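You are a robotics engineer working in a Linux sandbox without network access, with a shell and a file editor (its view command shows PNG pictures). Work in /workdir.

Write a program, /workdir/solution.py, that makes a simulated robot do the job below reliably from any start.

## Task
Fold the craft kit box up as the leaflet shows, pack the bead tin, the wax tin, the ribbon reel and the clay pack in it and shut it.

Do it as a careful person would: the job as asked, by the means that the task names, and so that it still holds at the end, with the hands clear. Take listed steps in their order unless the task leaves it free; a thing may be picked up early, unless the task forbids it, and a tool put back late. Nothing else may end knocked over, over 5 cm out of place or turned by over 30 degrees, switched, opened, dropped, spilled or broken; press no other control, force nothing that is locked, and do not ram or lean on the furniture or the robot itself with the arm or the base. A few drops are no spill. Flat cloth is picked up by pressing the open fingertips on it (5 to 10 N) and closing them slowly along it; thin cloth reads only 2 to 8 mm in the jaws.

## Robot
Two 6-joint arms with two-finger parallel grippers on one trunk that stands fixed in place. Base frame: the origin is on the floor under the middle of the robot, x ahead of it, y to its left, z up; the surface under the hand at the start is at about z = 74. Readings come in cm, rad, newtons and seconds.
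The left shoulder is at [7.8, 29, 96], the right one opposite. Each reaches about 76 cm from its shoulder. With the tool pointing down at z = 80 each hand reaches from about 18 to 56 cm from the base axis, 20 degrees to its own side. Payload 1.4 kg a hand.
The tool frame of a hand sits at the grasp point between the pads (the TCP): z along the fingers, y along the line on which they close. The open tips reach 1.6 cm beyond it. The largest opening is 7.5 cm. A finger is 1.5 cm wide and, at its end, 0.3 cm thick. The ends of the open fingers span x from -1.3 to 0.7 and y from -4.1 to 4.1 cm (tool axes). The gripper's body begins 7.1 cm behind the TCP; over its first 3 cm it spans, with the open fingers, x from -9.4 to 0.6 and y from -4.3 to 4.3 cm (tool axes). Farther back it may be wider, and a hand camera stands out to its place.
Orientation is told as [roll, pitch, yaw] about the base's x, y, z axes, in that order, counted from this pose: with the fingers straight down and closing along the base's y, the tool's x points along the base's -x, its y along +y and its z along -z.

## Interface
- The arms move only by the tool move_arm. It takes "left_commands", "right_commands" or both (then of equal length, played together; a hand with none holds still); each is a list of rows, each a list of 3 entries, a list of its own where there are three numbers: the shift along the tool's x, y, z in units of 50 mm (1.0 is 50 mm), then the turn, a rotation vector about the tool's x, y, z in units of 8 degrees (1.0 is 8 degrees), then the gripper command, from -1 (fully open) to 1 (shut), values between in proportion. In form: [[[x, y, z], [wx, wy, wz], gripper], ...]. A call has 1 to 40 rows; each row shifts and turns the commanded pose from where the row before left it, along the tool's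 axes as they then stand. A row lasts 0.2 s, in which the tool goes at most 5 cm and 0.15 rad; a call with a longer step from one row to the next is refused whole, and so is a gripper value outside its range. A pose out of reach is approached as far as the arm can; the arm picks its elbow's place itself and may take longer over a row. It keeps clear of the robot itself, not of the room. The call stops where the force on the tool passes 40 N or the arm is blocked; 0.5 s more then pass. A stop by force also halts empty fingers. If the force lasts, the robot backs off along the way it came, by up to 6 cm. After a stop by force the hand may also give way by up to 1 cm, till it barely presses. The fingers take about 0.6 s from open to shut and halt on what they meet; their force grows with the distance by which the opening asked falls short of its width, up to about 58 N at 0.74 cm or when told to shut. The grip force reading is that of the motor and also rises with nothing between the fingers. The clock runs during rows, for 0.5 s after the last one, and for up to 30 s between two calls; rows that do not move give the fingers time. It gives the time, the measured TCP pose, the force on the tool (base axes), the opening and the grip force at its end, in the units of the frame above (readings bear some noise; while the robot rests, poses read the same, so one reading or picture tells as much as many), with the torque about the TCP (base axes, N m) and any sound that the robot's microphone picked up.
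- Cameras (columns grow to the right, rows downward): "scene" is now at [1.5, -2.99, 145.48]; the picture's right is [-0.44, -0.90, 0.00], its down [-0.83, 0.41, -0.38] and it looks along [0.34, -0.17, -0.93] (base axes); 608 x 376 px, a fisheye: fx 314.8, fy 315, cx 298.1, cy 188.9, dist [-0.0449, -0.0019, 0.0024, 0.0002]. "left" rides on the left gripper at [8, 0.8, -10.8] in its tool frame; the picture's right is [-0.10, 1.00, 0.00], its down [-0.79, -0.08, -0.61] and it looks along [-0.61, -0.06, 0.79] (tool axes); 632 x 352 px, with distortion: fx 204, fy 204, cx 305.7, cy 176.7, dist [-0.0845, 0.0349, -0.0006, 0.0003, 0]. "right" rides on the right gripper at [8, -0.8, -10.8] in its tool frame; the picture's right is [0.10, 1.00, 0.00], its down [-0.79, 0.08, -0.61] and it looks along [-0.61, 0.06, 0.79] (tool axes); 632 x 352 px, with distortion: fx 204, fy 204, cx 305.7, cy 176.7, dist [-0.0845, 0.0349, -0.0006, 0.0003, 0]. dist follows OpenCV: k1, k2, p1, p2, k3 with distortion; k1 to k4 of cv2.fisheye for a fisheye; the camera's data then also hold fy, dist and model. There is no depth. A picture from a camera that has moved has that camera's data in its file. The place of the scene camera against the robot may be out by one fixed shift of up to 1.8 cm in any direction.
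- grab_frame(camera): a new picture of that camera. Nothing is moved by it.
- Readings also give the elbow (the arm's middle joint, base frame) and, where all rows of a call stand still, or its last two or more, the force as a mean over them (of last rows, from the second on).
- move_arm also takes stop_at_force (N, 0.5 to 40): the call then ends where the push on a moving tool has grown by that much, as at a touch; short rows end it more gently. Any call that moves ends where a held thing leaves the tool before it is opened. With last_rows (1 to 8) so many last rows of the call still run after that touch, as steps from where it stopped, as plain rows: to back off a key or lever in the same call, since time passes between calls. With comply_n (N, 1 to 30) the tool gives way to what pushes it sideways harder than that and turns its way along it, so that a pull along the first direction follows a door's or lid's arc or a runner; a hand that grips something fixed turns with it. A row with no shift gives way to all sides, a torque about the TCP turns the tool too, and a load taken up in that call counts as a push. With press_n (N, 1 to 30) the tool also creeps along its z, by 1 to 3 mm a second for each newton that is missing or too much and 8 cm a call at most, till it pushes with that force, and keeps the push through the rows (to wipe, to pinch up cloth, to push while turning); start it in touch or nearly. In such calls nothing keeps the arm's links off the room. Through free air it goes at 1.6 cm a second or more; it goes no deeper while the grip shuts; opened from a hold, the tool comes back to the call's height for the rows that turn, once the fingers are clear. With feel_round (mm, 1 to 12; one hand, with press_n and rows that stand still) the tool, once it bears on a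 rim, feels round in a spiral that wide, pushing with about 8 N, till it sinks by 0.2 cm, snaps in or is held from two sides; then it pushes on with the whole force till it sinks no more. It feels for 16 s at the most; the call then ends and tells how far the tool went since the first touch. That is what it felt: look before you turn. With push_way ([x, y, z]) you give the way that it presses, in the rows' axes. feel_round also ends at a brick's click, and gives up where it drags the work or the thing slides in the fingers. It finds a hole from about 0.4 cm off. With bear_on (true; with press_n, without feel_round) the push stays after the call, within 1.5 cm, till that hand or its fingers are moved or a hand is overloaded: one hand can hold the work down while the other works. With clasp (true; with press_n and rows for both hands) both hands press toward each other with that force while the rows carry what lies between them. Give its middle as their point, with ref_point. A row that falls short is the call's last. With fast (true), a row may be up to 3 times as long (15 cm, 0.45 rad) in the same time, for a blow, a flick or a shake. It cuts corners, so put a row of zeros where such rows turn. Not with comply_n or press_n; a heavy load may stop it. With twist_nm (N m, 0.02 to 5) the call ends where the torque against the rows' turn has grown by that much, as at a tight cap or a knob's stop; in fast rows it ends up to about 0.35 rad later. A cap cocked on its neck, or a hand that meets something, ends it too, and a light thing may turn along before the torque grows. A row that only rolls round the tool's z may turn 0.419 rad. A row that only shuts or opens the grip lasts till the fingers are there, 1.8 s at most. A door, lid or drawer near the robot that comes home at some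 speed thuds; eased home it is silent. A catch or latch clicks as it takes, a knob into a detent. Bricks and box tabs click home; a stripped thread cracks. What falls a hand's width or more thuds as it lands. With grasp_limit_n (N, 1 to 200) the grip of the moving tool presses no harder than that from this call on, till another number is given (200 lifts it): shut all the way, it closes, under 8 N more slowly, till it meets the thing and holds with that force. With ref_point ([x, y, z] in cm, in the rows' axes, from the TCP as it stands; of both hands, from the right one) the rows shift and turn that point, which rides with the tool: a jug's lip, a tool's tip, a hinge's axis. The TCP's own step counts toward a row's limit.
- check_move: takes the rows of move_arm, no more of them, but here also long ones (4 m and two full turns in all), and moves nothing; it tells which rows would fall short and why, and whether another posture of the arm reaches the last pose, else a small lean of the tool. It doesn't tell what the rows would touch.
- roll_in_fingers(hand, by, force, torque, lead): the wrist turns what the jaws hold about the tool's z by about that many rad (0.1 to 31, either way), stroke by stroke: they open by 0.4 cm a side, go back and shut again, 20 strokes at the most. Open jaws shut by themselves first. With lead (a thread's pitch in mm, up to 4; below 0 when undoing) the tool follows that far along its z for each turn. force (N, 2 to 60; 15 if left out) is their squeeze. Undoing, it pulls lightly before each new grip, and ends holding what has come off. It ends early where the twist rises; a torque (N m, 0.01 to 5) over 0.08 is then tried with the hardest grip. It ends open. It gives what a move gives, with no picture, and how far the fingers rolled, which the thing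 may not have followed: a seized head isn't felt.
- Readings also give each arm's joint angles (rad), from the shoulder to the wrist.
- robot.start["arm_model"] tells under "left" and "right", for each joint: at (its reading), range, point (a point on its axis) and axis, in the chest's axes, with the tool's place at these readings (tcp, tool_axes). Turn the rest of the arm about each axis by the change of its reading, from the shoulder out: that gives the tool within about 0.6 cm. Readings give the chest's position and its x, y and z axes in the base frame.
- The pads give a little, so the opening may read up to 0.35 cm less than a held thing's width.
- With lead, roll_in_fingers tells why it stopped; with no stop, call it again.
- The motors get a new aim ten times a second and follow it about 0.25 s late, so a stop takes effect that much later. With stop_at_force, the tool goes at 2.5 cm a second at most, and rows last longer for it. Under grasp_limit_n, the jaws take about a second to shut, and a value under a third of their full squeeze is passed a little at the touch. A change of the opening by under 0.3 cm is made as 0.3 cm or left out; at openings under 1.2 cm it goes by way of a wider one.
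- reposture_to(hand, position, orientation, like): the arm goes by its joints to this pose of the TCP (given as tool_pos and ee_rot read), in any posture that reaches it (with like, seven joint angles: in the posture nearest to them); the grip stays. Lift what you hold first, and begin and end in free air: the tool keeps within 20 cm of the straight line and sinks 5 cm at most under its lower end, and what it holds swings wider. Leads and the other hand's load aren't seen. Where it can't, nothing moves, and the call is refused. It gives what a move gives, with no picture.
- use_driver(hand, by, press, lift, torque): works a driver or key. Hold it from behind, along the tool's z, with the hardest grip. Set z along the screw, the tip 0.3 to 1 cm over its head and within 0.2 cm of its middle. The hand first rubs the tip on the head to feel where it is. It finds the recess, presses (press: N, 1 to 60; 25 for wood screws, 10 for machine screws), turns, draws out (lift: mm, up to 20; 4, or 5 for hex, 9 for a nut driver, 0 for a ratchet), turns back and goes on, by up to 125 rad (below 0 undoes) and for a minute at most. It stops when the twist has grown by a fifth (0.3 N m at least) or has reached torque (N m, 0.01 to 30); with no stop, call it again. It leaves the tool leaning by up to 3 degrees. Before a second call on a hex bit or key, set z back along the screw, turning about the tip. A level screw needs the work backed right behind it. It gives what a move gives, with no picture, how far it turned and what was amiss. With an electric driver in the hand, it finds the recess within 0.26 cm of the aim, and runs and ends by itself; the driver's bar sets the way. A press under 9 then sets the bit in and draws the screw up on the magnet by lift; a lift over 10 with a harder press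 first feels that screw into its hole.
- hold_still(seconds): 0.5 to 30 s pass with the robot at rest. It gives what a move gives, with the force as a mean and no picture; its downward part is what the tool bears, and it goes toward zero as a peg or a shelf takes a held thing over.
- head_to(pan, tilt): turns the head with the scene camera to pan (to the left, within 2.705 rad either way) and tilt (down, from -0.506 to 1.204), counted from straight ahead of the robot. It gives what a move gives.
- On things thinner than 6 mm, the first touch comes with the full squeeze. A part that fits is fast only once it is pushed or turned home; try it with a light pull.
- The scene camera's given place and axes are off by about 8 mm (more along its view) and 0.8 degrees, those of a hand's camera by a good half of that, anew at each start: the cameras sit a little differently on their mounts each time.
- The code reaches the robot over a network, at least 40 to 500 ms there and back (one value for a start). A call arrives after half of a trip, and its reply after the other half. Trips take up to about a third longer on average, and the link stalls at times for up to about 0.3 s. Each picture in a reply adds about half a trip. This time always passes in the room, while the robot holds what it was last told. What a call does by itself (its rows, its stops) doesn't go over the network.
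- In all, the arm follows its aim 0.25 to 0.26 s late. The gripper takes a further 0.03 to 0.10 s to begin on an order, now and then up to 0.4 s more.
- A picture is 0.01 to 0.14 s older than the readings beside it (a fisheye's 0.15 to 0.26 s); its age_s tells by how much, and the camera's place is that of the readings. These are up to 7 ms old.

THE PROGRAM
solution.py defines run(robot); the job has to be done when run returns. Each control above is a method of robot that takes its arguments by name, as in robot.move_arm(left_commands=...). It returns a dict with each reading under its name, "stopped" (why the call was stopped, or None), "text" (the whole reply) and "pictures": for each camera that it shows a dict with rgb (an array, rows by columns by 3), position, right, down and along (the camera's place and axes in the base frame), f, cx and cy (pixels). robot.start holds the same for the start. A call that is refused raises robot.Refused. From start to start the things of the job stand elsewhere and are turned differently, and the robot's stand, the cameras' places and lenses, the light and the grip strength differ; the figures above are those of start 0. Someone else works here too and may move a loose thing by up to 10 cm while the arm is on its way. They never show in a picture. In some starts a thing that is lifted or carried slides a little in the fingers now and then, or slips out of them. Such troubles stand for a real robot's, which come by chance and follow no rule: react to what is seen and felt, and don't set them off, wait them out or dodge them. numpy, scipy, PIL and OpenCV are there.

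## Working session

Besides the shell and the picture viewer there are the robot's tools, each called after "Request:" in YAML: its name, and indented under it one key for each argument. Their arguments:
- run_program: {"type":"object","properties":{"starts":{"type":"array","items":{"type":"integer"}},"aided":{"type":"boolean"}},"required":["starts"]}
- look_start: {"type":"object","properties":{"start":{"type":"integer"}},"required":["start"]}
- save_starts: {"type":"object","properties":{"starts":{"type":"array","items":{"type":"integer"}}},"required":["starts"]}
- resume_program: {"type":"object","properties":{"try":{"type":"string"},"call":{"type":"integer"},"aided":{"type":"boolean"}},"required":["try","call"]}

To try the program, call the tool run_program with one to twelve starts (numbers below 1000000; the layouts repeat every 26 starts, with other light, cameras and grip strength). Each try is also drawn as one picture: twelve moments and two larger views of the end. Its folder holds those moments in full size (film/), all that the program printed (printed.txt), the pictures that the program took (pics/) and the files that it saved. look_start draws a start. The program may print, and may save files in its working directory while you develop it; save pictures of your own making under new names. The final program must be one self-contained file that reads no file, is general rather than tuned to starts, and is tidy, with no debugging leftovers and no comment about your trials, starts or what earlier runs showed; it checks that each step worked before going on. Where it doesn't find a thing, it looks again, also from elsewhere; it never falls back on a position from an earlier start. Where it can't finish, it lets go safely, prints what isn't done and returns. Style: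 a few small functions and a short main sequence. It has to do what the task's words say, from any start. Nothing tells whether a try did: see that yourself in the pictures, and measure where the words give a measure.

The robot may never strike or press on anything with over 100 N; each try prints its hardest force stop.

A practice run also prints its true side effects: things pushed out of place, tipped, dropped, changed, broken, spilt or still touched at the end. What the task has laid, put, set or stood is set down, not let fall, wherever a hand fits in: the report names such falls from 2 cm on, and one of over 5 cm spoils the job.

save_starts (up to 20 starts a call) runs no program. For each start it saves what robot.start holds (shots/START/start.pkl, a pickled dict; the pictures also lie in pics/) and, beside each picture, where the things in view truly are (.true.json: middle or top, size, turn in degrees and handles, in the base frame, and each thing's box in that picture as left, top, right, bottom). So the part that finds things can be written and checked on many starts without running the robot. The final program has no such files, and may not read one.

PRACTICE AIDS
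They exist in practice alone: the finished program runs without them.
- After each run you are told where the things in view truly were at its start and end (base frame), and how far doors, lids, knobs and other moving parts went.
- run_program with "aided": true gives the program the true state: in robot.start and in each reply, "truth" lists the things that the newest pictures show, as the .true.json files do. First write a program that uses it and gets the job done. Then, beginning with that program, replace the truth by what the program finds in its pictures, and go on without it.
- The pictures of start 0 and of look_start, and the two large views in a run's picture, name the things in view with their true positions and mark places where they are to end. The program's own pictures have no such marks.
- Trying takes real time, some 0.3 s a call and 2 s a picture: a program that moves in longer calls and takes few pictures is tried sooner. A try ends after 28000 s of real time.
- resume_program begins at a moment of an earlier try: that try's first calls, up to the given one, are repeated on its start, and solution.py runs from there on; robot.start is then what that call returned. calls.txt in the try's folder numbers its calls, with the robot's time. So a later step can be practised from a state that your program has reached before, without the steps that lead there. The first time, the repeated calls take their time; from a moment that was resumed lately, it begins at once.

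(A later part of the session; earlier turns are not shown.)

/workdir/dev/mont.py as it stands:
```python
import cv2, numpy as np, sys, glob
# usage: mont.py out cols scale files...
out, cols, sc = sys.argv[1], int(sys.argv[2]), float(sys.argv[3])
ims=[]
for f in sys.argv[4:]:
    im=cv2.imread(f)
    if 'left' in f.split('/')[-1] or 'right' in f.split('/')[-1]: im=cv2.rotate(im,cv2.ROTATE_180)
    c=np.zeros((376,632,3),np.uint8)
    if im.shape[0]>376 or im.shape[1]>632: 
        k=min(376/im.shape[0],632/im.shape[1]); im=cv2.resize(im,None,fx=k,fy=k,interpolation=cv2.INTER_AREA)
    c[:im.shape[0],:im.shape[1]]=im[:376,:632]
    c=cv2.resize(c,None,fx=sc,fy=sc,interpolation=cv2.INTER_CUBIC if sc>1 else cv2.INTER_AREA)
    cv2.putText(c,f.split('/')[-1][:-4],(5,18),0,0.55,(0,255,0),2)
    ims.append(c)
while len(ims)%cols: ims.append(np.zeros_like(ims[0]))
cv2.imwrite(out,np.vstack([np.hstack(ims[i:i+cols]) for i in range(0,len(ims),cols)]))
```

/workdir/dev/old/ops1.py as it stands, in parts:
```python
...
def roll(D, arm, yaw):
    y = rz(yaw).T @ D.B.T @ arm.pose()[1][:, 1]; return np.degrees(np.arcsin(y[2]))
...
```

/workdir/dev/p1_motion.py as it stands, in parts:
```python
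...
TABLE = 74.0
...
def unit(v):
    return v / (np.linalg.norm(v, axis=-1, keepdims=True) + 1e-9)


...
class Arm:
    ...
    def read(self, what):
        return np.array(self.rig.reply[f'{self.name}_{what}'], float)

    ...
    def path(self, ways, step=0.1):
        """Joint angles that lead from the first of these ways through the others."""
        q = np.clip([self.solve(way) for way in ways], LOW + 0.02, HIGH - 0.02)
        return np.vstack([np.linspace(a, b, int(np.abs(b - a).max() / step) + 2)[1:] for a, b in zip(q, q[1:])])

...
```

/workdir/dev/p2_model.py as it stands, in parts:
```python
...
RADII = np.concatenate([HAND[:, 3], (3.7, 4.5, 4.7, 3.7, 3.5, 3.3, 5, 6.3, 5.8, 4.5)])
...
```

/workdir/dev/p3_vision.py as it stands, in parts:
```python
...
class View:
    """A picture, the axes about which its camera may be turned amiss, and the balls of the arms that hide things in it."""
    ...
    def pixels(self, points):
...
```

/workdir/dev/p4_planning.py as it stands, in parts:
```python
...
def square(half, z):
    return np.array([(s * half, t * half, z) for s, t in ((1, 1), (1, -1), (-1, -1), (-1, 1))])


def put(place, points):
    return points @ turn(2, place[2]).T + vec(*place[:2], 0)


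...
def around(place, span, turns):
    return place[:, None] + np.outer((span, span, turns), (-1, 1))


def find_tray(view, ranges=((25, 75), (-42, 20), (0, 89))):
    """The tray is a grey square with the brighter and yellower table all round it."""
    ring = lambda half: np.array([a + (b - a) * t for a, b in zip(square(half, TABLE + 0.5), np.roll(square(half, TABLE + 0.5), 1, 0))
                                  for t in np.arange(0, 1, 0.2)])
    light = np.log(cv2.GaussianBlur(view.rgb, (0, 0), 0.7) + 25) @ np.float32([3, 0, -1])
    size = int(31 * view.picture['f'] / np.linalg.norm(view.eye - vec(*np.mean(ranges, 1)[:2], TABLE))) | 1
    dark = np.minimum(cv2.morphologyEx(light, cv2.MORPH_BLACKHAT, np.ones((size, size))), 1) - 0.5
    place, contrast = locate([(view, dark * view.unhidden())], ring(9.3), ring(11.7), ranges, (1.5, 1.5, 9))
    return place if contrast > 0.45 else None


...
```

```bash
cd /workdir; python3 dev/mont.py tmp/m.png 2 1.4 runs/073_start92/pics/611_left.png runs/073_start92/pics/624_left.png; cat runs/073_start92/pics/624_left.json; cat dev/p3_vision.py
```

```text
{"position": [43.76, 7.24, 91.09], "right": [0.4795, 0.8775, -0.0015], "down": [0.3872, -0.2101, 0.8977], "along": [0.7875, -0.431, -0.4405], "f": 204.0, "cx": 305.7, "cy": 176.7, "fy": 204.0, "dist": [-0.0845, 0.0349, -0.0006, 0.0003, 0], "model": "radial", "age_s": 0.025}

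# ---------------------------------------------------------------- seeing

FINGER_ENDS = np.array([[0.68, -3.93, 1.6], [0.68, 3.93, 1.6]])
UNKNOWNS = ['x', 'y', 'yaw', 'tilt', *PANELS]
CAMERAS = {name: slice(len(UNKNOWNS) + 9 * i, len(UNKNOWNS) + 9 * i + 9) for i, name in enumerate(('scene', 'left', 'right'))}
FIRST_DOUBT = np.array([1.05, 1.05, 4] + [0.1] * (len(UNKNOWNS) - 3) + [0.8, 0.8, 0.8, 0.01, 0.01, 0.01, 1, 1, 1]
                       + [0.8, 1.1, 1.1, 1.8, 1.6, 3, 0.3, 0.3, 0.3] * 2)


class View:
    """A picture, the axes about which its camera may be turned amiss, and the balls of the arms that hide things in it."""

    def __init__(self, camera, picture, pivots, axes, balls):
        self.camera, self.picture, self.pivots, self.turns, self.balls = camera, picture, pivots, axes, balls
        self.rgb = picture['rgb'].astype(np.float32)
        logs = np.log(cv2.GaussianBlur(self.rgb, (0, 0), 0.7) + 25)
        pink = logs[..., 0] + logs[..., 2] - 2 * logs[..., 1]
        black, white = (cv2.morphologyEx(mask.astype(np.uint8), cv2.MORPH_OPEN, np.ones((4, 4)))
                        for mask in ((self.rgb.max(-1) < 75) & (pink < 0.15), self.rgb.min(-1) > 243))
        self.maps = np.dstack([np.clip(pink, -0.2, 0.4), logs.mean(-1), 1 - cv2.dilate(black, np.ones((5, 5))), 1 - white]).astype(np.float32)
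        self.correct(np.zeros(9))

    def correct(self, error):
        """Sets the camera's pose from its errors: six turns in degrees and a shift."""
        self.eye, self.axes = self.picture['position'], np.array([self.picture[k] for k in ('right', 'down', 'along')]).T
        for pivot, R in zip(self.pivots[::-1], Rotation.from_rotvec(self.turns * np.radians(error[:6, None])).as_matrix()[::-1]):
            self.eye, self.axes = pivot + R @ (self.eye - pivot), R @ self.axes
        self.eye = self.eye + error[6:]
        return self

    def pixels(self, points):
        x, y, z = np.moveaxis((points - self.eye) @ self.axes, -1, 0)
        r, k = np.hypot(x, y) + 1e-9, self.picture['dist']
        if self.picture['model'] == 'radial':
            a = np.minimum(r / np.maximum(z, 1e-3), 3)
            bent = a * (1 + a * a * (k[0] + a * a * k[1]))
        else:
            a = np.arctan2(r, z)
            bent = a * np.polyval([*k[::-1], 1], a * a)
        return np.stack([self.picture['f'] * bent * x / r + self.picture['cx'], self.picture['fy'] * bent * y / r + self.picture['cy']], -1)

    def sample(self, points, maps):
        return cv2.remap(maps, self.pixels(points).astype(np.float32), None, cv2.INTER_LINEAR)

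    def clear(self, points):
        """Which points neither an arm nor the arms' mount hides."""
        rays, far = unit(points - self.eye), np.linalg.norm(points - self.eye, axis=-1)
        ahead = np.clip(rays @ (self.balls - self.eye).T, 0, far[:, None])
        gaps = np.linalg.norm(self.eye + ahead[..., None] * rays[:, None] - self.balls, axis=-1)
        radii = np.tile(RADII, 2) + 0.4
        behind = self.eye[0] + rays[:, 0] * (MOUNT[1] - self.eye[2]) / np.minimum(rays[:, 2], -1e-3) < MOUNT[0]
        return (gaps > radii)[:, np.linalg.norm(self.balls - self.eye, axis=-1) > 7.5].all(1) & ~(behind & (self.eye[2] > MOUNT[1]))

    def unhidden(self, *things, margin=1.2):
        """1 in the pixels that show neither an arm nor one of these sets of points."""
        mask = np.ones(self.rgb.shape[:2], np.float32)
        sizes = self.picture['f'] * (np.tile(RADII, 2) + margin) / np.linalg.norm(self.balls - self.eye, axis=-1)
        for (x, y), size in zip(self.pixels(self.balls).astype(int).tolist(), sizes):
            if size < 65:
                cv2.circle(mask, (x, y), int(size), 0, -1)
        for points in things:
            cv2.fillConvexPoly(mask, cv2.convexHull(self.pixels(points).astype(np.int32)), 0)
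        return mask

    def pinkness(self, white=0.0):
        """Above 0 on the card, below 0 on bright things of other colours, 0 where the picture tells nothing."""
        pink, lit, tinted = (self.maps[..., i] for i in (0, 2, 3))
        return np.tanh((pink - float(np.median(pink[lit * tinted > 0])) - 0.1) / 0.1) * lit * tinted + white * (1 - tinted)


def finger_ends(view, p, R):
    """The pixels of the ends of the open fingers, where both stand out against a bright ground."""
    found = []
    for x, y in np.round(view.pixels(p + FINGER_ENDS @ R.T)).astype(int):
        patch = cv2.resize(view.rgb[y - 22:y + 30, x - 24:x + 24, 0], None, fx=4, fy=4, interpolation=cv2.INTER_CUBIC)
        dark, bright = np.percentile(patch[-30:], 10), np.percentile(patch[:100], 30)
        _, labels, stats, _ = cv2.connectedComponentsWithStats((patch < 0.55 * dark + 0.45 * bright).astype(np.uint8))
        if bright < dark + 40 or len(stats) < 2:
            return None
        rows, columns = np.nonzero(labels == 1 + stats[1:, 4].argmax())
        top = rows < rows.min() + 8
        if rows.min() < 16 or np.ptp(columns[top]) > 32:
            return None
        found.append(vec(x - 24, y - 22) + (vec(columns[top].mean(), rows.min()) - 1.5) / 4)
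    return np.array(found)


def locate(layers, inside, outside, ranges, steps, allowed=lambda poses: True):
    """The x, y and yaw within the ranges at which a pattern stands out most, and by how much.

    layers are (view, map) pairs; the maps are to be high at the points inside and low at those outside."""
    points = np.vstack([inside, outside])
    weights = np.concatenate([np.full(len(inside), 1 / len(inside)), np.full(len(outside), -1 / len(outside))])

    def score(poses):
        placed = points @ turn(2, -poses[:, 2]) + np.pad(poses[:, None, :2], ((0, 0), (0, 0), (0, 1)))
        return sum(view.sample(placed, image) for view, image in layers) @ weights * allowed(poses)

    poses = np.array(list(product(*(np.arange(low, high + 1e-6, step) for (low, high), step in zip(ranges, steps)))))
    nearby = np.array(list(product((-1, 0, 1), repeat=3))) * np.multiply(steps, np.ptp(ranges, axis=1) > 0)
    for shrink in (2, 4, 8, 16, 32):
        scores = np.concatenate([score(part) for part in np.array_split(poses, len(poses) // 2000 + 1)])
        best = poses[np.argsort(-scores)[:12]]
        poses = np.unique((best[:, None] + nearby / shrink).reshape(-1, 3), axis=0)
    return best[0], scores.max()


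def first_hits(frames, eye, rays):
    """The panel that each ray meets first (or -1), and how far off."""
    depth = np.full((len(PANELS), len(rays)), np.inf)
    for n, (R, t, (_, _, _, outline)) in enumerate(zip(*frames, PANELS.values())):
        start, way = (eye - t) @ R, rays @ R
        far = (np.sign(start[2]) * CARD / 2 - start[2]) / (way[:, 2] + 1e-9)
        corners = np.array(outline)
        edges, to = np.roll(corners, -1, 0) - corners, (start[:2] + far[:, None] * way[:, :2])[:, None] - corners
        sides = edges[:, 0] * to[..., 1] - edges[:, 1] * to[..., 0]
        depth[n] = np.where(((sides > 0).all(1) | (sides < 0).all(1)) & (far > 0), far, np.inf)
    return np.where(np.isfinite(depth.min(0)), depth.argmin(0), -1), depth.min(0)


def seen_edges(frames, view):
    """The edge points in view: place, a pixel's step out of the panel, panel, and whether the background lies beyond."""
    points, along, panel = EDGES
    R, t = frames[0][panel], frames[1][panel]
    normal = R[..., 2] * np.sign(np.sum((view.eye - t) * R[..., 2], -1))[:, None]
    outward = apply(R, points - MIDDLES[panel])
    points = apply(R, points) + t + normal * CARD / 2
    ray, far = unit(points - view.eye), np.linalg.norm(points - view.eye, axis=-1)
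    out = unit(np.cross(ray, apply(R, along)))
    out *= np.sign(np.sum(out * outward, -1))[:, None]
    inner, _ = first_hits(frames, view.eye, unit(points - 0.06 * out - view.eye))
    outer, beyond = first_hits(frames, view.eye, unit(points + 0.45 * out - view.eye))
    flush = (np.abs(np.sum(frames[0][outer][..., 2] * normal, -1)) > 0.93) & (beyond < far + 1.2)
    keep = (inner == panel) & ((outer < 0) | ~flush & (beyond > far - 0.6)) & view.clear(points)
    return points[keep], out[keep] * far[keep, None] / view.picture['f'], panel[keep], outer[keep] < 0


def edge_offsets(view, points, out, rim, scale):
    """How many pixels farther out the picture shows each edge, how sure and how sharp that is, and whether it can tell."""
    reach = int(2 * scale.max()) + 1
    offsets = np.arange(-reach - 1, reach + 2.0)
    profile = np.moveaxis(view.sample(points[:, None] + out[:, None] * np.arange(-reach - 1, reach + 4.0)[:, None], view.maps), -1, 0)
    (pink, light, lit), tinted = profile[:3, :, :-2], profile[3, :, 4:]
    usual = np.interp(light[:, 1:-1], (5.25, 5.55), (0.2, 0.08))
    fade, shade = np.tanh(np.maximum(pink[:, :-2] - pink[:, 2:], 0) / usual), np.abs(light[:, :-2] - light[:, 2:])
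    strength = np.where(rim[:, None], fade, 0.5 * np.tanh(fade + 3 * shade))
    known, offsets = lit[:, :-2] * lit[:, 2:] * tinted, offsets[1:-1]
    weights = strength ** 2 * known * np.exp(-0.5 * (offsets / scale[:, None]) ** 2)
    total = weights.sum(1) + 1e-6
    miss = weights @ offsets / total
    return miss, total / (total + 0.1), np.sum(weights * (offsets - miss[:, None]) ** 2, 1) / total, known[:, reach]


Fit = namedtuple('Fit', 'support share box errors doubt')
Belief = namedtuple('Belief', 'support seen box errors doubt')


def fit(start, errors, doubt, view):
    """Moves the box, its creases and the camera onto the picture's edges, each as far as the doubt about it allows."""
    box, change, prior, own = start, np.zeros(len(doubt)), np.linalg.inv(doubt), CAMERAS[view.camera]
    least = np.full(len(doubt), -np.inf)
    least[3:len(UNKNOWNS)] = [-(30 if 'ear' in name else 2) - angle for name, angle in {'tilt': start.tilt, **start.angles}.items()]
    for narrowing in (1.6, 1.6, 1.1, 0.8, 0.55, 0.4, 0.28, 0.2, 0.12, 0.06, 0):
        R, t = frames = box.frames()
        points, out, panel, rim = seen_edges(frames, view.correct((errors + change)[own]))
        if len(points) < 10:
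            return Fit(0, 0, start, errors, doubt)
        pull = out / np.sum(out ** 2, -1)[:, None]
        spin = lambda axis, about: np.radians(np.sum(np.cross(axis, points[:, None] - about) * pull[:, None], -1))
        J = np.zeros((len(points), len(doubt)))
        J[:, :len(UNKNOWNS)] = np.hstack([pull[:, :2], spin(Z, vec(box.x, box.y, 0)),
                                          spin(box.R[:, 1], box.world(vec(7.65, 0, 0))) * ~MOVED_BY[panel, list(PANELS).index('back'), None],
                                          spin(apply(R, HINGES[:, 1]), apply(R, HINGES[:, 0]) + t) * MOVED_BY[panel]])
        J[:, own] = -np.hstack([spin(view.turns, view.pivots), pull])
        scale = np.clip(narrowing * np.sqrt(np.sum(J @ doubt * J, 1)), 1.5, 24)
        miss, sure, blur, known = edge_offsets(view, points, out, rim, scale)
        weight = trust = sure * np.where(rim, 1, np.clip((10 - scale) / 6, 0, 1)) / (2 + blur + 0.3 * scale ** 2) / 2
        for _ in range(3):
            H = J.T @ (J * weight[:, None]) + prior
            step = np.linalg.solve(H, J.T @ (weight * miss) - prior @ change)
            weight = trust / (1 + ((miss - J @ step) / (0.5 * scale + 0.5)) ** 2)
        change = np.maximum(change + step, least)
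        box = start.changed(dict(zip(UNKNOWNS, change)))
    pixels = view.pixels(points)
    crowd = np.exp(-np.sum((pixels[:, None] - pixels) ** 2, -1) / 18).sum(1)
    support = known / crowd @ (sure - np.where(rim, 0.45, 0.3)) - 0.25 * change @ prior @ change
    return Fit(support, known @ (sure > 0.5) / max(known.sum(), 30), box, errors + change, np.linalg.inv(H))


def find_box(scene, box):
    """Looks for the box, folded as it is, all over the table."""
    points, out, _, rim = seen_edges(box.moved().frames(), Overhead(scene.picture))
    points, out = points[rim][::4], unit(out[rim][::4])
    place, _ = locate([(scene, scene.pinkness())], np.vstack([points - 1.2 * out, points - 3.5 * out]), points + 1.5 * out,
                      [(18, 62), (-10, 38), (box.yaw - 120, box.yaw + 130)], (2, 2, 10))
    return box.moved(*place)


def follow(box, errors, doubt, views):
    """Fits a guess to one view after the other, to the whole scene first if the place is in doubt."""
    support = seen = 0
    for view in sorted(views, key=lambda view: (view.camera == 'scene') != (doubt[0, 0] > 1)):
        drift = np.zeros(len(doubt))
        drift[CAMERAS[view.camera]] = (view.camera != 'scene') * vec(0.03, 0.03, 0.03, 0.2, 0.2, 0.2, 0.12, 0.12, 0.12)
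        found = fit(box, errors, doubt + np.diag(drift ** 2), view)
        support += found.support
        if found.share > 0.55 and found.support > 5:
            seen, (box, errors, doubt) = seen + 1, found[2:]
    return Belief(support, seen, box, errors, doubt)


class Sight:
    """What is believed of the box and of the errors of the arms and the cameras, with the doubt about it all."""

    def __init__(self, rig):
        self.rig, self.box, self.guesses, self.fingers = rig, Box(0, 0, 0), ({},), {'left': [], 'right': []}
        self.errors, self.doubt = np.zeros(len(FIRST_DOUBT)), np.diag(FIRST_DOUBT ** 2)

    def view(self, camera):
        picture = self.rig.picture(camera)
        balls = np.vstack([arm.balls()[0] for arm in self.rig.arms])
        if camera == 'scene':
            view = View(camera, picture, np.tile(picture['position'], (6, 1)), np.tile(np.eye(3), (2, 1)), balls)
        else:
            arm = getattr(self.rig, camera)
            view = View(camera, picture, *forward(arm.side, inverse(arm.side, *arm.reading()))[2:], balls)
            self.remount(view, arm)
        return view.correct(self.errors[CAMERAS[camera]])

    def remount(self, view, arm):
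        """Shifts a hand camera on its mount so that it sees the fingers' ends where they are."""
        (p, R), seen = arm.reading(), self.fingers[arm.name]
        ends = finger_ends(view, p, R) if arm.width() > OPEN - 0.06 else None
        if ends is not None:
            seen.append(ends)
        if seen:
            shift = least_squares(lambda m: (view.pixels(p + (FINGER_ENDS - m) @ R.T) - np.median(seen, 0)).ravel(), np.zeros(3)).x
            view.picture = {**view.picture, 'position': view.picture['position'] + R @ shift}

    def expect(self, box=None, guesses=({},), place=0.0, **doubts):
        """Sets what the next look starts from: guesses at the angles, and more doubt about the place (cm) and the named angles."""
        doubts = {'x': place, 'y': place, 'yaw': 4 * place, **doubts}
        self.box, self.guesses = box or self.box, guesses
        self.doubt = self.doubt + np.diag(np.square([doubts.get(name, 0) for name in UNKNOWNS] + [0] * 27))

    def weigh(self, box, errors, doubt, views):
        return max((follow(box.folded(**guess), errors, doubt, views) for guess in self.guesses), key=lambda belief: belief.support)

    def afresh(self, scene, views):
        """What the views tell without what is believed of the box's place and of these cameras."""
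        kept = np.arange(len(self.errors)) >= 3
        for view in views:
            kept[CAMERAS[view.camera]] = view is scene
        return self.weigh(find_box(scene, self.box), self.errors * kept, self.doubt * np.outer(kept, kept) + np.diag(FIRST_DOUBT ** 2 * ~kept), views)

    def update(self, views):
        """Takes the guess that the views support most, and begins afresh if one of them disagrees; tells whether the box was seen."""
        belief = self.weigh(self.box, self.errors, self.doubt, views)
        for scene in [view for view in views if view.camera == 'scene' and belief.seen < len(views)]:
            other = self.afresh(scene.correct(self.errors[CAMERAS['scene']]), views)
            if other.seen > belief.seen and other.support > belief.support + 8:
                belief = other
        if belief.seen:
            (box, self.errors, self.doubt), self.guesses = belief[2:], ({},)
            self.box = box.folded(tilt=0) if box.tilt < box.angles['back'] + 8 else box.folded(back=0)
        for arm in self.rig.arms:
            error = self.errors[CAMERAS[arm.name]]
            arm.offsets, arm.shift = np.radians(error[:6]), error[6:]
        for view in views:
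            view.correct(self.errors[CAMERAS[view.camera]])
        return belief.seen > 0


class Overhead:
    """A view from far above."""

    def __init__(self, picture):
        self.eye, self.picture, self.clear = vec(0, 0, 900), picture, lambda points: True
```

View /workdir/tmp/m.png

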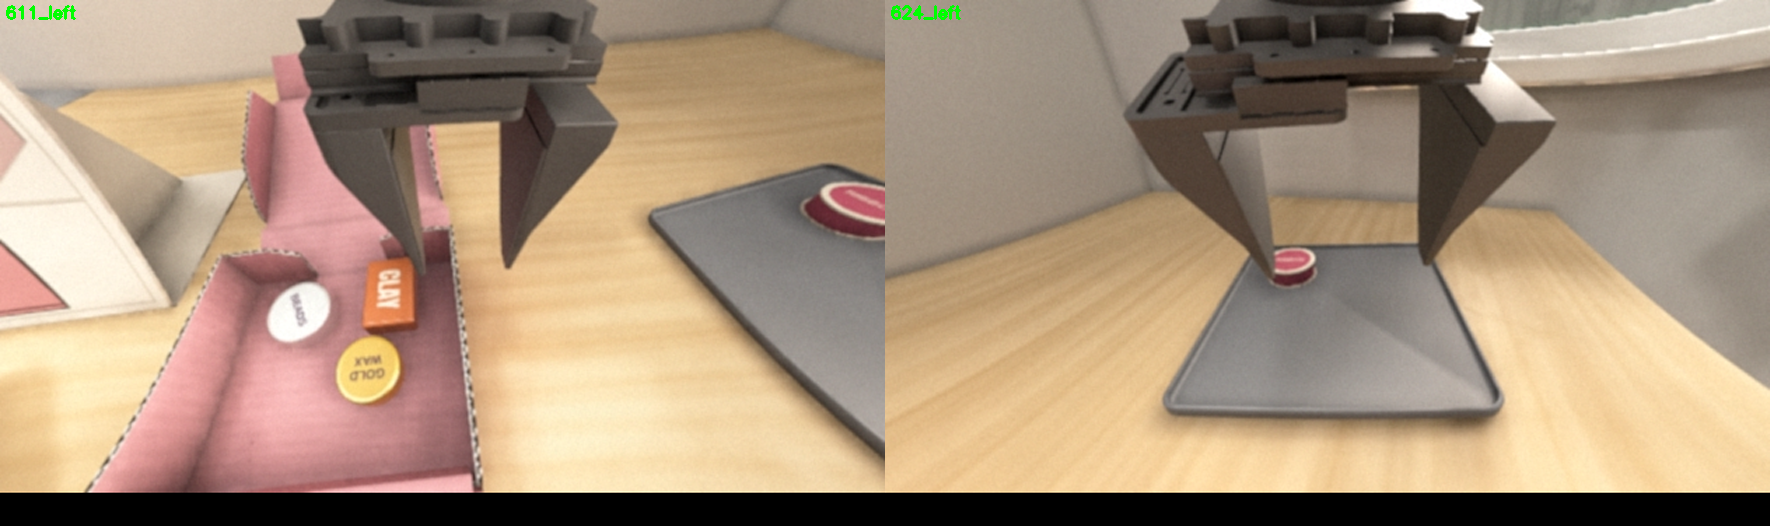

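```bash
cd /workdir; cat dev/p2_model.py | sed -n 1,155p | grep -n "def way" -A8; cat > tmp/t1.py <<'EOF'
import json,sys,glob
import numpy as np, cv2
src=''.join(open(f).read() for f in sorted(glob.glob('/workdir/dev/p[1-6]_*.py')))
exec(src)
from PIL import Image
for n in (624,629,634,639):
    f=f'runs/073_start92/pics/{n}_left'
    pic=json.load(open(f+'.json')); pic={k:(np.array(v) if isinstance(v,list) else v) for k,v in pic.items()}
    pic['rgb']=np.array(Image.open(f+'.png').convert('RGB'))
    v=View('left',pic,np.tile(pic['position'],(6,1)),np.tile(np.eye(3),(2,1)),np.zeros((2*len(RADII),3))+[0,0,500])
    p=find_tray(v,around(np.array([61.,-0.5,58]),3,9))
    print(n,p)
    img=cv2.resize(pic['rgb'],None,fx=2.5,fy=2.5,interpolation=cv2.INTER_CUBIC)
    for place,col in ((p,(255,0,0)),(np.array([62.1,-1.4,58]),(0,255,0))):
        sq=put(place,square(10.25,TABLE+1.0))
        pts=np.vstack([np.linspace(a,b,20) for a,b in zip(sq,np.roll(sq,1,0))])
        for q in v.pixels(pts): cv2.circle(img,tuple(((q+.5)*2.5).astype(int)),2,col,-1)
    Image.fromarray(img[380:880,400:1250]).save(f'tmp/o{n}.png')
EOF
python3 tmp/t1.py; grep -h tray shots/14/*.true.json shots/14/pics/*.true.json 2>/dev/null | head -5; ls shots/14 shots/14/*
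```

```text
120:    def way(self, at, R, width=None, force=(0, 0, 0), off=TIP):
121-        """A way given in the box's axes."""
122-        return Way(self.world(at), self.R @ R @ DOWN, off, width, self.R @ vec(*force))
123-
124-
125-def finger(width, side):
126-    """The end of one finger in the tool's frame."""
127-    return TIP + vec(0, side * width / 2, 0)
128-
624 [61.09375 -1.90625 61.375  ]
629 [61.09375 -1.90625 61.375  ]
634 [61.28125 -1.90625 58.     ]
639 [61.09375 -1.90625 61.375  ]
shots/14/start.pkl

shots/14:
pics
start.pkl

shots/14/pics:
000_left.json
000_left.png
000_left.true.json
000_right.json
000_right.png
000_right.true.json
000_scene.json
000_scene.png
000_scene.true.json
```

View /workdir/tmp/o624.png

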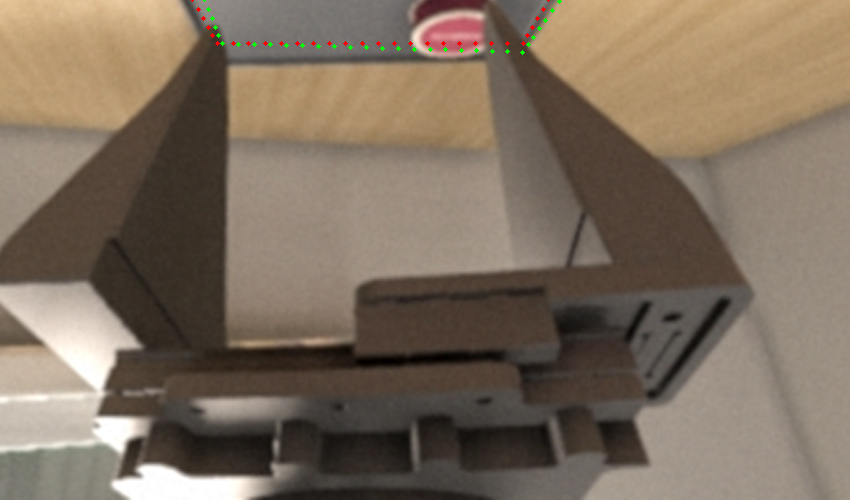

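```bash
cd /workdir; sed -i 's/img\[380:880,400:1250\]/img[0:480,350:1250][::-1,::-1]/' tmp/t1.py; python3 tmp/t1.py; python3 -c "
import json
for t in json.load(open('shots/14/pics/000_scene.true.json')) if isinstance(json.load(open('shots/14/pics/000_scene.true.json')),list) else json.load(open('shots/14/pics/000_scene.true.json')).items(): print(str(t)[:600])"; cat dev/x3.py | head -80
```

```text
624 [61.09375 -1.90625 61.375  ]
629 [61.09375 -1.90625 61.375  ]
634 [61.28125 -1.90625 58.     ]
639 [61.09375 -1.90625 61.375  ]
('time_s', 0.0)
('things', [{'name': 'craft kit box', 'centre': [34.9, 7.7, 74.1], 'size': [17.3, 15.3, 0.3], 'yaw': -21.0, 'tilt': 0, 'foot_top_z': [74.0, 74.3], 'box': [337, 247, 428, 328]}, {'name': 'bead tin', 'centre': [60.6, 5.2, 75.3], 'size': [4.8, 4.8, 1.8], 'yaw': -122.0, 'tilt': 0, 'foot_top_z': [74.4, 76.2], 'box': [427, 213, 445, 231]}, {'name': 'craft kit box inside', 'top': [34.9, 7.8, 74.3], 'size': [14.6, 11.6], 'yaw': -21.0}, {'name': 'wax tin', 'centre': [55.5, -2.9, 75.3], 'size': [4.2, 4.2, 1.8], 'yaw': -122.0, 'tilt': 0, 'foot_top_z': [74.4, 76.2], 'box': [443, 240, 459, 257]}, {'name': 
import sys
for n in ('catch', 'overfold', 'lock', 'tip', 'seat_tabs'): traced(n)
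_rf, _ti = raise_front, tuck_in
def raise_front(job, *a): _rf(job, *a); say(' raised c%d' % G.n, '#%d' % (len(SHOTS) - 1), fmt((job.box.x, job.box.y, job.box.yaw)), fmt([job.box.angles[k] for k in CHAIN], 0), state())
def tuck_in(job, *a): say(' swung c%d' % G.n, state()); _ti(job, *a); say(' tucked c%d' % G.n, '#%d' % (len(SHOTS) - 1), fmt((job.box.x, job.box.y, job.box.yaw)), state())
_pe = push_ear
def push_ear(job, ear, plan, guesses):
    t = ' %s %s' % (SHORT[ear], 'press' if plan.ways[0].width else 'sweep'); G.tag = None
    ap = job.approach
    def approach(*a, **k):
        w = ap(*a, **k); G.tag = t; return w
    job.approach = approach
    try: _pe(job, ear, plan, guesses)
    finally: del job.approach
def item(name):
    t = T.get(name)
    return '' if not t else 'true %s y%d' % (fmt(t['centre']), t.get('yaw', 0) % 180)
_sg = Packer.sighted
def local(name): return fmt(true_box(T).local(vec(*T[name]['centre']))) if name in T else ''
def sg(s, view, supply, span):
    was = supply in s.packed; ok = _sg(s, view, supply, span); b = s.spot(supply); t = T.get(supply.name)
    if view not in G.pics: G.pics.append(view); cv2.imwrite('seek%03d%s.jpg' % (G.n, view.camera[0]), view.picture['rgb'][..., ::-1]); SHOTS.append(dict(seek=G.n, view=(view.camera, view.picture, view.pivots, view.turns, view.balls), errors=s.job.sight.errors, T=dict(T), tray=s.job.room.tray, box=raw(s.job.box)))
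    if supply in s.packed:
        p = s.packed[supply]; key = local(supply.name); old = G.lies.get(supply.name)
        if span == 0: say('   close', ok, fmt((p.x, p.y))); G.lies.pop(supply.name, None)
        elif view.camera == 'scene' and (old is None or not ok or np.hypot(p.x - old[0], p.y - old[1]) > 0.6): say('   lies', supply.name[:4], ok, fmt((p.x, p.y)), key); G.lies[supply.name] = p.x, p.y
    elif not ok or t and np.hypot(b.x - t['centre'][0], b.y - t['centre'][1]) > 2.2: say('   sighted', G.n, view.camera, supply.name, span, ok, fmt((b.x, b.y, b.yaw)), item(supply.name))
    return ok
G.lies = {}
Packer.sighted = sg
_pu, _ld, _dt, _nu, _de = Packer.pick_up, Packer.lay_down, Packer.draw_tray, Packer.nudge, Arm.descend
def de(s, goal):
    r = _de(s, goal); G.desc = 'dz%.1f F%.0f' % (r, s.read('ft_force')[2]); return r
Arm.descend = de
def pu(s, supply, plan):
    r = G.desc = None
    try: r = _pu(s, supply, plan); return r
    finally: say(' pick c%d' % G.n, supply.name, '%s%.0f' % (plan.arm.name[0], plan.cost), fmt(plan.notes), bool(r), 'w%.1f' % plan.arm.width(), G.desc)
def ld(s, supply, plan, *a):
    R = plan.ways[2].R
    try: _ld(s, supply, plan, *a)
    finally: say(' lay c%d' % G.n, supply.name, '%s%.0f' % (plan.arm.name[0], plan.cost), fmt(plan.notes[:2], 2), 'h%.0f' % np.degrees(np.arctan2(-R[1, 0], -R[0, 0])), supply in s.packed, G.desc)
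def nu(s, supply): say(' NUDGE c%d' % G.n, supply.name); _nu(s, supply)
Packer.nudge = nu
def dt(s, spot): a = s.shift; _dt(s, spot); say(' draw c%d' % G.n, s.job.room.tray, s.shift, item('supplies tray'))
Packer.pick_up, Packer.lay_down, Packer.draw_tray = pu, ld, dt
def pack_all(job):
    pack_supplies(job)
    if 'craft kit box' in T:
        for arm in job.rig.arms: job.park(arm)
        job.rig.picture('scene'); b = true_box(T); say('   items', *[fmt(b.local(vec(*T[x.name]['centre']))) for x in SUPPLIES if x.name in T])
def shut(job):
    cp = job.complete
    def complete(what, done, work, tries):
        def w(): work(); G.tag = ' shut'
        def d(): r = done(); say('   seen %.1f+%.1f' % (job.box.angles['back'], job.box.angles['lid'])); return r
        cp(what, d, w, tries)
    job.complete = complete; shut_lid(job)
STEPS = dict(sides=lambda job: raise_flaps(job, SIDES.values(), 86), ears=fold_ears, front=fold_front, back=crease_back,
             tuck=fold_lid_flaps, down=set_down, pack=pack_all, shut=shut)
@guarded
def run(robot):
    job = begin(robot, CP); names = list(STEPS)
    for n in names[names.index(G.stage) + 1 if CP else 0:]: STEPS[n](job); checkpoint(job, n)
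```

View /workdir/tmp/o624.png

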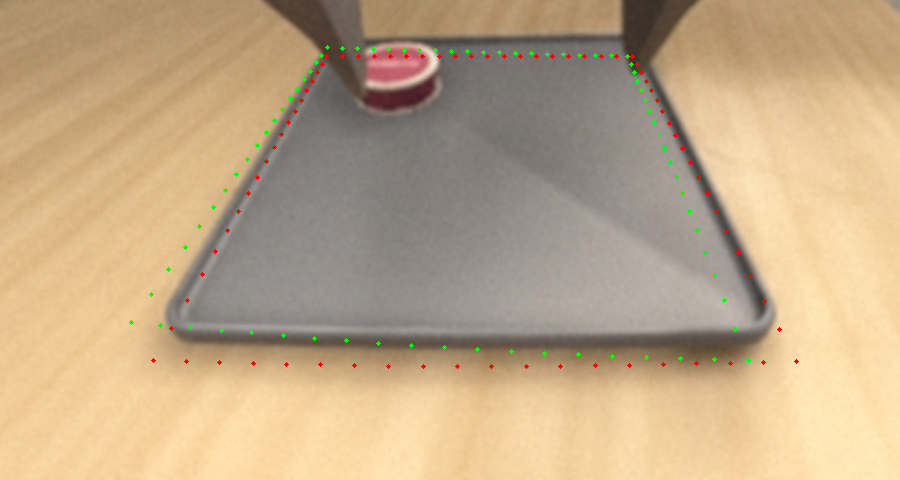

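```bash
cd /workdir; python3 -c "
import json
for t in json.load(open('shots/14/pics/000_scene.true.json'))['things']:
    if 'tray' in t['name']: print(t)"; grep -l " draw c" runs/0[67]*/log.txt | while read f; do echo $f; grep " draw c" $f | cut -c1-150; done; head -c 600 runs/073_start92/calls.txt | tail -3; grep -n "^54[89]\|^550" runs/073_start92/calls.txt | cut -c1-200
```

```text
runs/060_start15/log.txt
 draw c624 [57.6 -6.3 52.9] [-3.7 -1.6  0. ] true 61.1,-6.0,74.5 y137
 draw c630 [56.7 -6.6 53.4] [-3.9 -1.  -0. ] true 59.4,-6.3,74.5 y142
 draw c636 [56.7 -6.4 55.1] [-3.9 -0.7  0. ] true 58.1,-6.8,74.5 y143
runs/063_start14/log.txt
 draw c572 [58.1  0.1 59.6] [-2.7  3.  -0. ] true 61.8,-1.2,74.5 y57
 draw c578 [58.3  0.6 56.8] [-2.9  2.8 -0. ] true 61.8,-1.2,74.5 y57
 draw c584 [58.5 -0.2 47.2] [-3.   2.7 -0. ] true 58.1,1.5,74.5 y55
runs/063_start20/log.txt
 draw c498 [60.5  0.6 70.9] [-3.6  1.7 -0. ] true 61.0,1.1,74.5 y161
runs/064_start20/log.txt
 draw c486 [62.8 -0.9 74.2] [-3.7  1.6 -0. ] true 61.9,0.2,74.5 y161
 draw c492 [61.  -0.3 71.4] [-3.7  1.5 -0. ] true 60.7,0.7,74.5 y160
 draw c495 [61.  -0.3 71.4] [-3.7  1.5 -0. ] true 60.7,0.7,74.5 y160
 draw c497 [61.1 -0.3 72.6] [-3.7  1.5 -0. ] true 60.7,0.7,74.5 y160
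runs/064_start32/log.txt
 draw c498 [57.5 -3.9 25.3] [-3.7 -1.6 -0. ] true 60.1,-1.3,74.5 y117
runs/065_start40/log.txt
 draw c581 [57.2 -4.3 58.5] [-3.2 -2.4  0. ] true 58.1,-2.7,74.5 y64
runs/065_start41/log.txt
 draw c585 [58.  -6.  46.1] [-3.4 -2.2  0. ] true 58.6,-6.9,74.5 y136
 draw c588 [57.7 -6.4 47.2] [-3.5 -1.4  0. ] true 58.6,-6.9,74.5 y136
 draw c590 [57.7 -6.4 47.2] [-3.5 -1.4  0. ] true 58.6,-6.9,74.5 y136
 draw c592 [57.7 -6.4 47.2] [-3.5 -1.4  0. ] true 58.6,-6.9,74.5 y136
runs/066_start41/log.txt
 draw c527 [57.1 -5.4 47.8] [-3.7 -1.5  0. ] true 58.3,-7.3,74.5 y135
runs/066_start46/log.txt
 draw c508 [63.3 -0.8 73.7] [-3.7  1.6  0. ] true 63.7,-0.2,74.5 y164
 draw c514 [63.2 -1.  74.2] [-3.6  1.8  0. ] true 63.0,0.2,74.5 y164
 draw c520 [61.7  0.4 77.6] [-3.6  1.7  0. ] true 60.9,0.9,74.5 y161
 draw c523 [60.1  0.2 71.4] [-4.5  2.  -0. ] true 60.9,0.9,74.5 y161
runs/069_start5006/log.txt
 draw c502 [58.8  0.5 57.9] [-3.7  1.6  0. ] true 59.1,0.5,74.5 y58
runs/069_start5012/log.txt
 draw c491 [61.  -0.4 75.4] [-3.6  1.7  0. ] true 61.7,0.3,74.5 y160
 draw c497 [60.9  0.1 74.2] [-3.7  1.6  0. ] true 60.9,0.6,74.5 y160
 draw c500 [60.5 -0.4 66.9] [-3.8  1.3 -0. ] true 60.9,0.6,74.5 y160
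runs/070_start53/log.txt
 draw c488 [55.2 -2.4 39.4] [-3.5 -1.8 -0. ] true 57.8,-1.2,74.5 y36
runs/070_start58/log.txt
 draw c525 [57.4 -3.1 30.9] [-3.7 -1.6  0. ] true 57.2,-3.0,74.5 y117
runs/070_start66/log.txt
 draw c538 [57.8  1.3 59.6] [-3.4  2.1 -0. ] true 62.6,-1.3,74.5 y58
 draw c543 [58.2  1.1 57.9] [-3.5  2.  -0. ] true 56.3,-1.1,74.5 y39
runs/070_start67/log.txt
 draw c852 [57.9 -6.5 50.1] [-3.6 -1.7  0. ] true 59.5,-6.5,74.5 y138
 draw c857 [57.6 -5.9 52.3] [-3.7 -1.6  0. ] true 58.1,-6.8,74.5 y141
runs/070_start72/log.txt
 draw c471 [61.2 -0.4 72.6] [-3.7  1.4  0. ] true 61.9,0.3,74.5 y162
 draw c476 [61.1  0.4 74.8] [-3.5  1.9  0. ] true 61.1,0.6,74.5 y162
 draw c478 [60.9 -0.2 72. ] [-3.7  1.1  0. ] true 61.1,0.6,74.5 y162
runs/072_start79/log.txt
 draw c615 [57.6 -1.5 39.9] [-1.4 -1.1 -0. ] true 57.2,-1.8,74.5 y35
runs/073_start92/log.txt
 draw c550 [59.1  0.6 59.6] [-2.  1.  0.] true 62.1,-1.4,74.5 y58
 draw c563 [59.   0.6 56.8] [-1.9  1.   0. ] true 62.1,-1.4,74.5 y58
 draw c568 [59.   0.6 57.4] [-1.9  1.1  0. ] true 62.1,-1.4,74.5 y58
 draw c573 [58.7  0.5 56.2] [-1.9  1.   0. ] true 62.1,-1.4,74.5 y58
 draw c578 [59.1  0.6 58.5] [-1.9  1.1 -0. ] true 62.1,-1.4,74.5 y58
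 draw c583 [59.   0.5 56.8] [-2.  1.  0.] true 62.2,-1.4,74.5 y58
runs/074_start98/log.txt
 draw c524 [62.6 -0.3 72. ] [-2.  1. -0.] true 63.4,-0.3,74.5 y162
 draw c537 [61.5  0.6 75.4] [-3.4  1.7 -0. ] true 61.9,0.2,74.5 y162
 draw c542 [61.   1.  75.4] [-3.8  1.2 -0. ] true 61.0,0.5,74.5 y161
30 64.7 s grab_frame
31 68.2 s move_arm
3548:548 1332.0 s move_arm
549:549 1332.3 s grab_frame
550:550 1339.0 s move_arm
```

```bash
cd /workdir; cat > tmp/t2.py <<'EOF'
import json,sys,glob,re,os
import numpy as np, cv2
src=''.join(open(f).read() for f in sorted(glob.glob('/workdir/dev/p[1-6]_*.py')))
src=src.replace("@ np.float32([3, 0, -1])","@ np.float32(WTS)").replace("return place if contrast > 0.45 else None","return place, contrast")
exec(src)
from PIL import Image
tiles=[]
for log in sorted(glob.glob('runs/0[67]*/log.txt')):
    run=os.path.dirname(log)
    draws=re.findall(r' draw c(\d+) .* true ([-\d.]+),([-\d.]+),74.5 y(\d+)',open(log).read())
    if not draws: continue
    true=np.array(draws[0][1:],float); true[2]%=90
    got=0
    for f in sorted(glob.glob(run+'/pics/*_left.json')+glob.glob(run+'/pics/*_right.json')):
        pic=json.load(open(f)); p=np.array(pic['position']); a=np.array(pic['along'])
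        d=true[:2]-p[:2]
        if not(12<np.linalg.norm(d)<25 and 88<p[2]<97 and unit(d)@unit(a[:2])>0.97 and -0.8<a[2]<-0.3) or int(os.path.basename(f).split('_')[0])<int(draws[0][0])-5: continue
        pic={k:(np.array(v) if isinstance(v,list) else v) for k,v in pic.items()}
        pic['rgb']=np.array(Image.open(f[:-5]+'.png').convert('RGB'))
        v=View('left',pic,np.tile(pic['position'],(6,1)),np.tile(np.eye(3),(2,1)),np.zeros((2*len(RADII),3))+[0,0,500])
        img=cv2.resize(pic['rgb'],None,fx=1.5,fy=1.5,interpolation=cv2.INTER_CUBIC)
        out=[]
        for WTS,col in (((3,0,-1),(255,0,0)),((3,0,-2.5),(0,0,255))):
            place,c=find_tray(v,around(true,4,12)); out.append((place.round(1),round(float(c),2)))
            sq=put(place,square(10.4,TABLE+0.3))
            pts=np.vstack([np.linspace(a,b,20) for a,b in zip(sq,np.roll(sq,1,0))])
            for q in v.pixels(pts): cv2.circle(img,tuple(((q+.5)*1.5).astype(int)),1,col,-1)
        print(f,out)
        t=img[0:290,230:700][::-1,::-1].copy(); cv2.putText(t,run[5:],(3,14),0,.5,(0,255,0)); tiles.append(t); break
while len(tiles)%4: tiles.append(tiles[0]*0)
Image.fromarray(np.vstack([np.hstack(tiles[i:i+4]) for i in range(0,len(tiles),4)])).save('tmp/m.png')
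EOF
python3 tmp/t2.py
```

```text
runs/060_start15/pics/659_right.json [(array([61.7, -6.2, 41.2]), 0.77), (array([62.1, -6.3, 41.8]), 0.8)]
runs/063_start14/pics/610_left.json [(array([63.7, -2.8, 59.1]), 0.6), (array([63.6, -2.9, 59.1]), 0.61)]
runs/063_start20/pics/531_left.json [(array([63.5, -1.2, 75.3]), 0.8), (array([64. , -1.5, 75.9]), 0.83)]
runs/064_start20/pics/519_left.json [(array([63.8, -1.4, 73.6]), 0.75), (array([63.4, -1.5, 77. ]), 0.78)]
runs/064_start32/pics/532_right.json [(array([64. ,  0.5, 21.8]), 0.64), (array([61.2, -0.6, 23.4]), 0.65)]
runs/065_start40/pics/613_right.json [(array([63. , -1.9, 52. ]), 0.49), (array([62.9, -1.9, 54.8]), 0.53)]
runs/065_start41/pics/623_right.json [(array([62.3, -6. , 43.6]), 0.76), (array([62.4, -5.6, 41.9]), 0.83)]
runs/066_start41/pics/560_right.json [(array([62.1, -5.9, 43.1]), 0.78), (array([62.4, -5.6, 42. ]), 0.83)]
runs/066_start46/pics/506_left.json [(array([65.3, -1. , 73.2]), 0.71), (array([65. , -1.2, 77.8]), 0.79)]
runs/069_start5006/pics/534_left.json [(array([60.6, -1.8, 60.1]), 0.61), (array([61. , -2.1, 58.9]), 0.62)]
runs/069_start5012/pics/508_left.json [(array([63.8, -0.3, 70.4]), 0.79), (array([64.5, -0. , 76.6]), 0.79)]
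runs/070_start53/pics/487_left.json [(array([59. , -0.8, 38.6]), 0.74), (array([59.4, -0.8, 39.2]), 0.79)]
runs/070_start58/pics/523_left.json [(array([58.4, -4.8, 31.3]), 0.37), (array([62.1, -1.2, 25.7]), 0.6)]
runs/070_start66/pics/590_right.json [(array([57.9,  0.4, 37.6]), 0.51), (array([57.9,  0.1, 37.6]), 0.48)]
runs/070_start67/pics/892_right.json [(array([61.4, -6.1, 47.2]), 0.8), (array([61.7, -5.8, 37.7]), 0.81)]
runs/070_start72/pics/470_right.json [(array([66.6,  2. , 70.1]), 0.52), (array([66.7,  1.7, 72.4]), 0.51)]
runs/072_start79/pics/620_left.json [(array([60.6, -0.7, 39.3]), 0.73), (array([61.1, -0.5, 38.8]), 0.78)]
runs/073_start92/pics/547_left.json [(array([64.3, -3.9, 62.9]), 0.66), (array([64.3, -3.9, 62.9]), 0.69)]
runs/074_start98/pics/535_left.json [(array([65.6, -1.1, 74.1]), 0.62), (array([65.5, -1.2, 76.9]), 0.72)]
```

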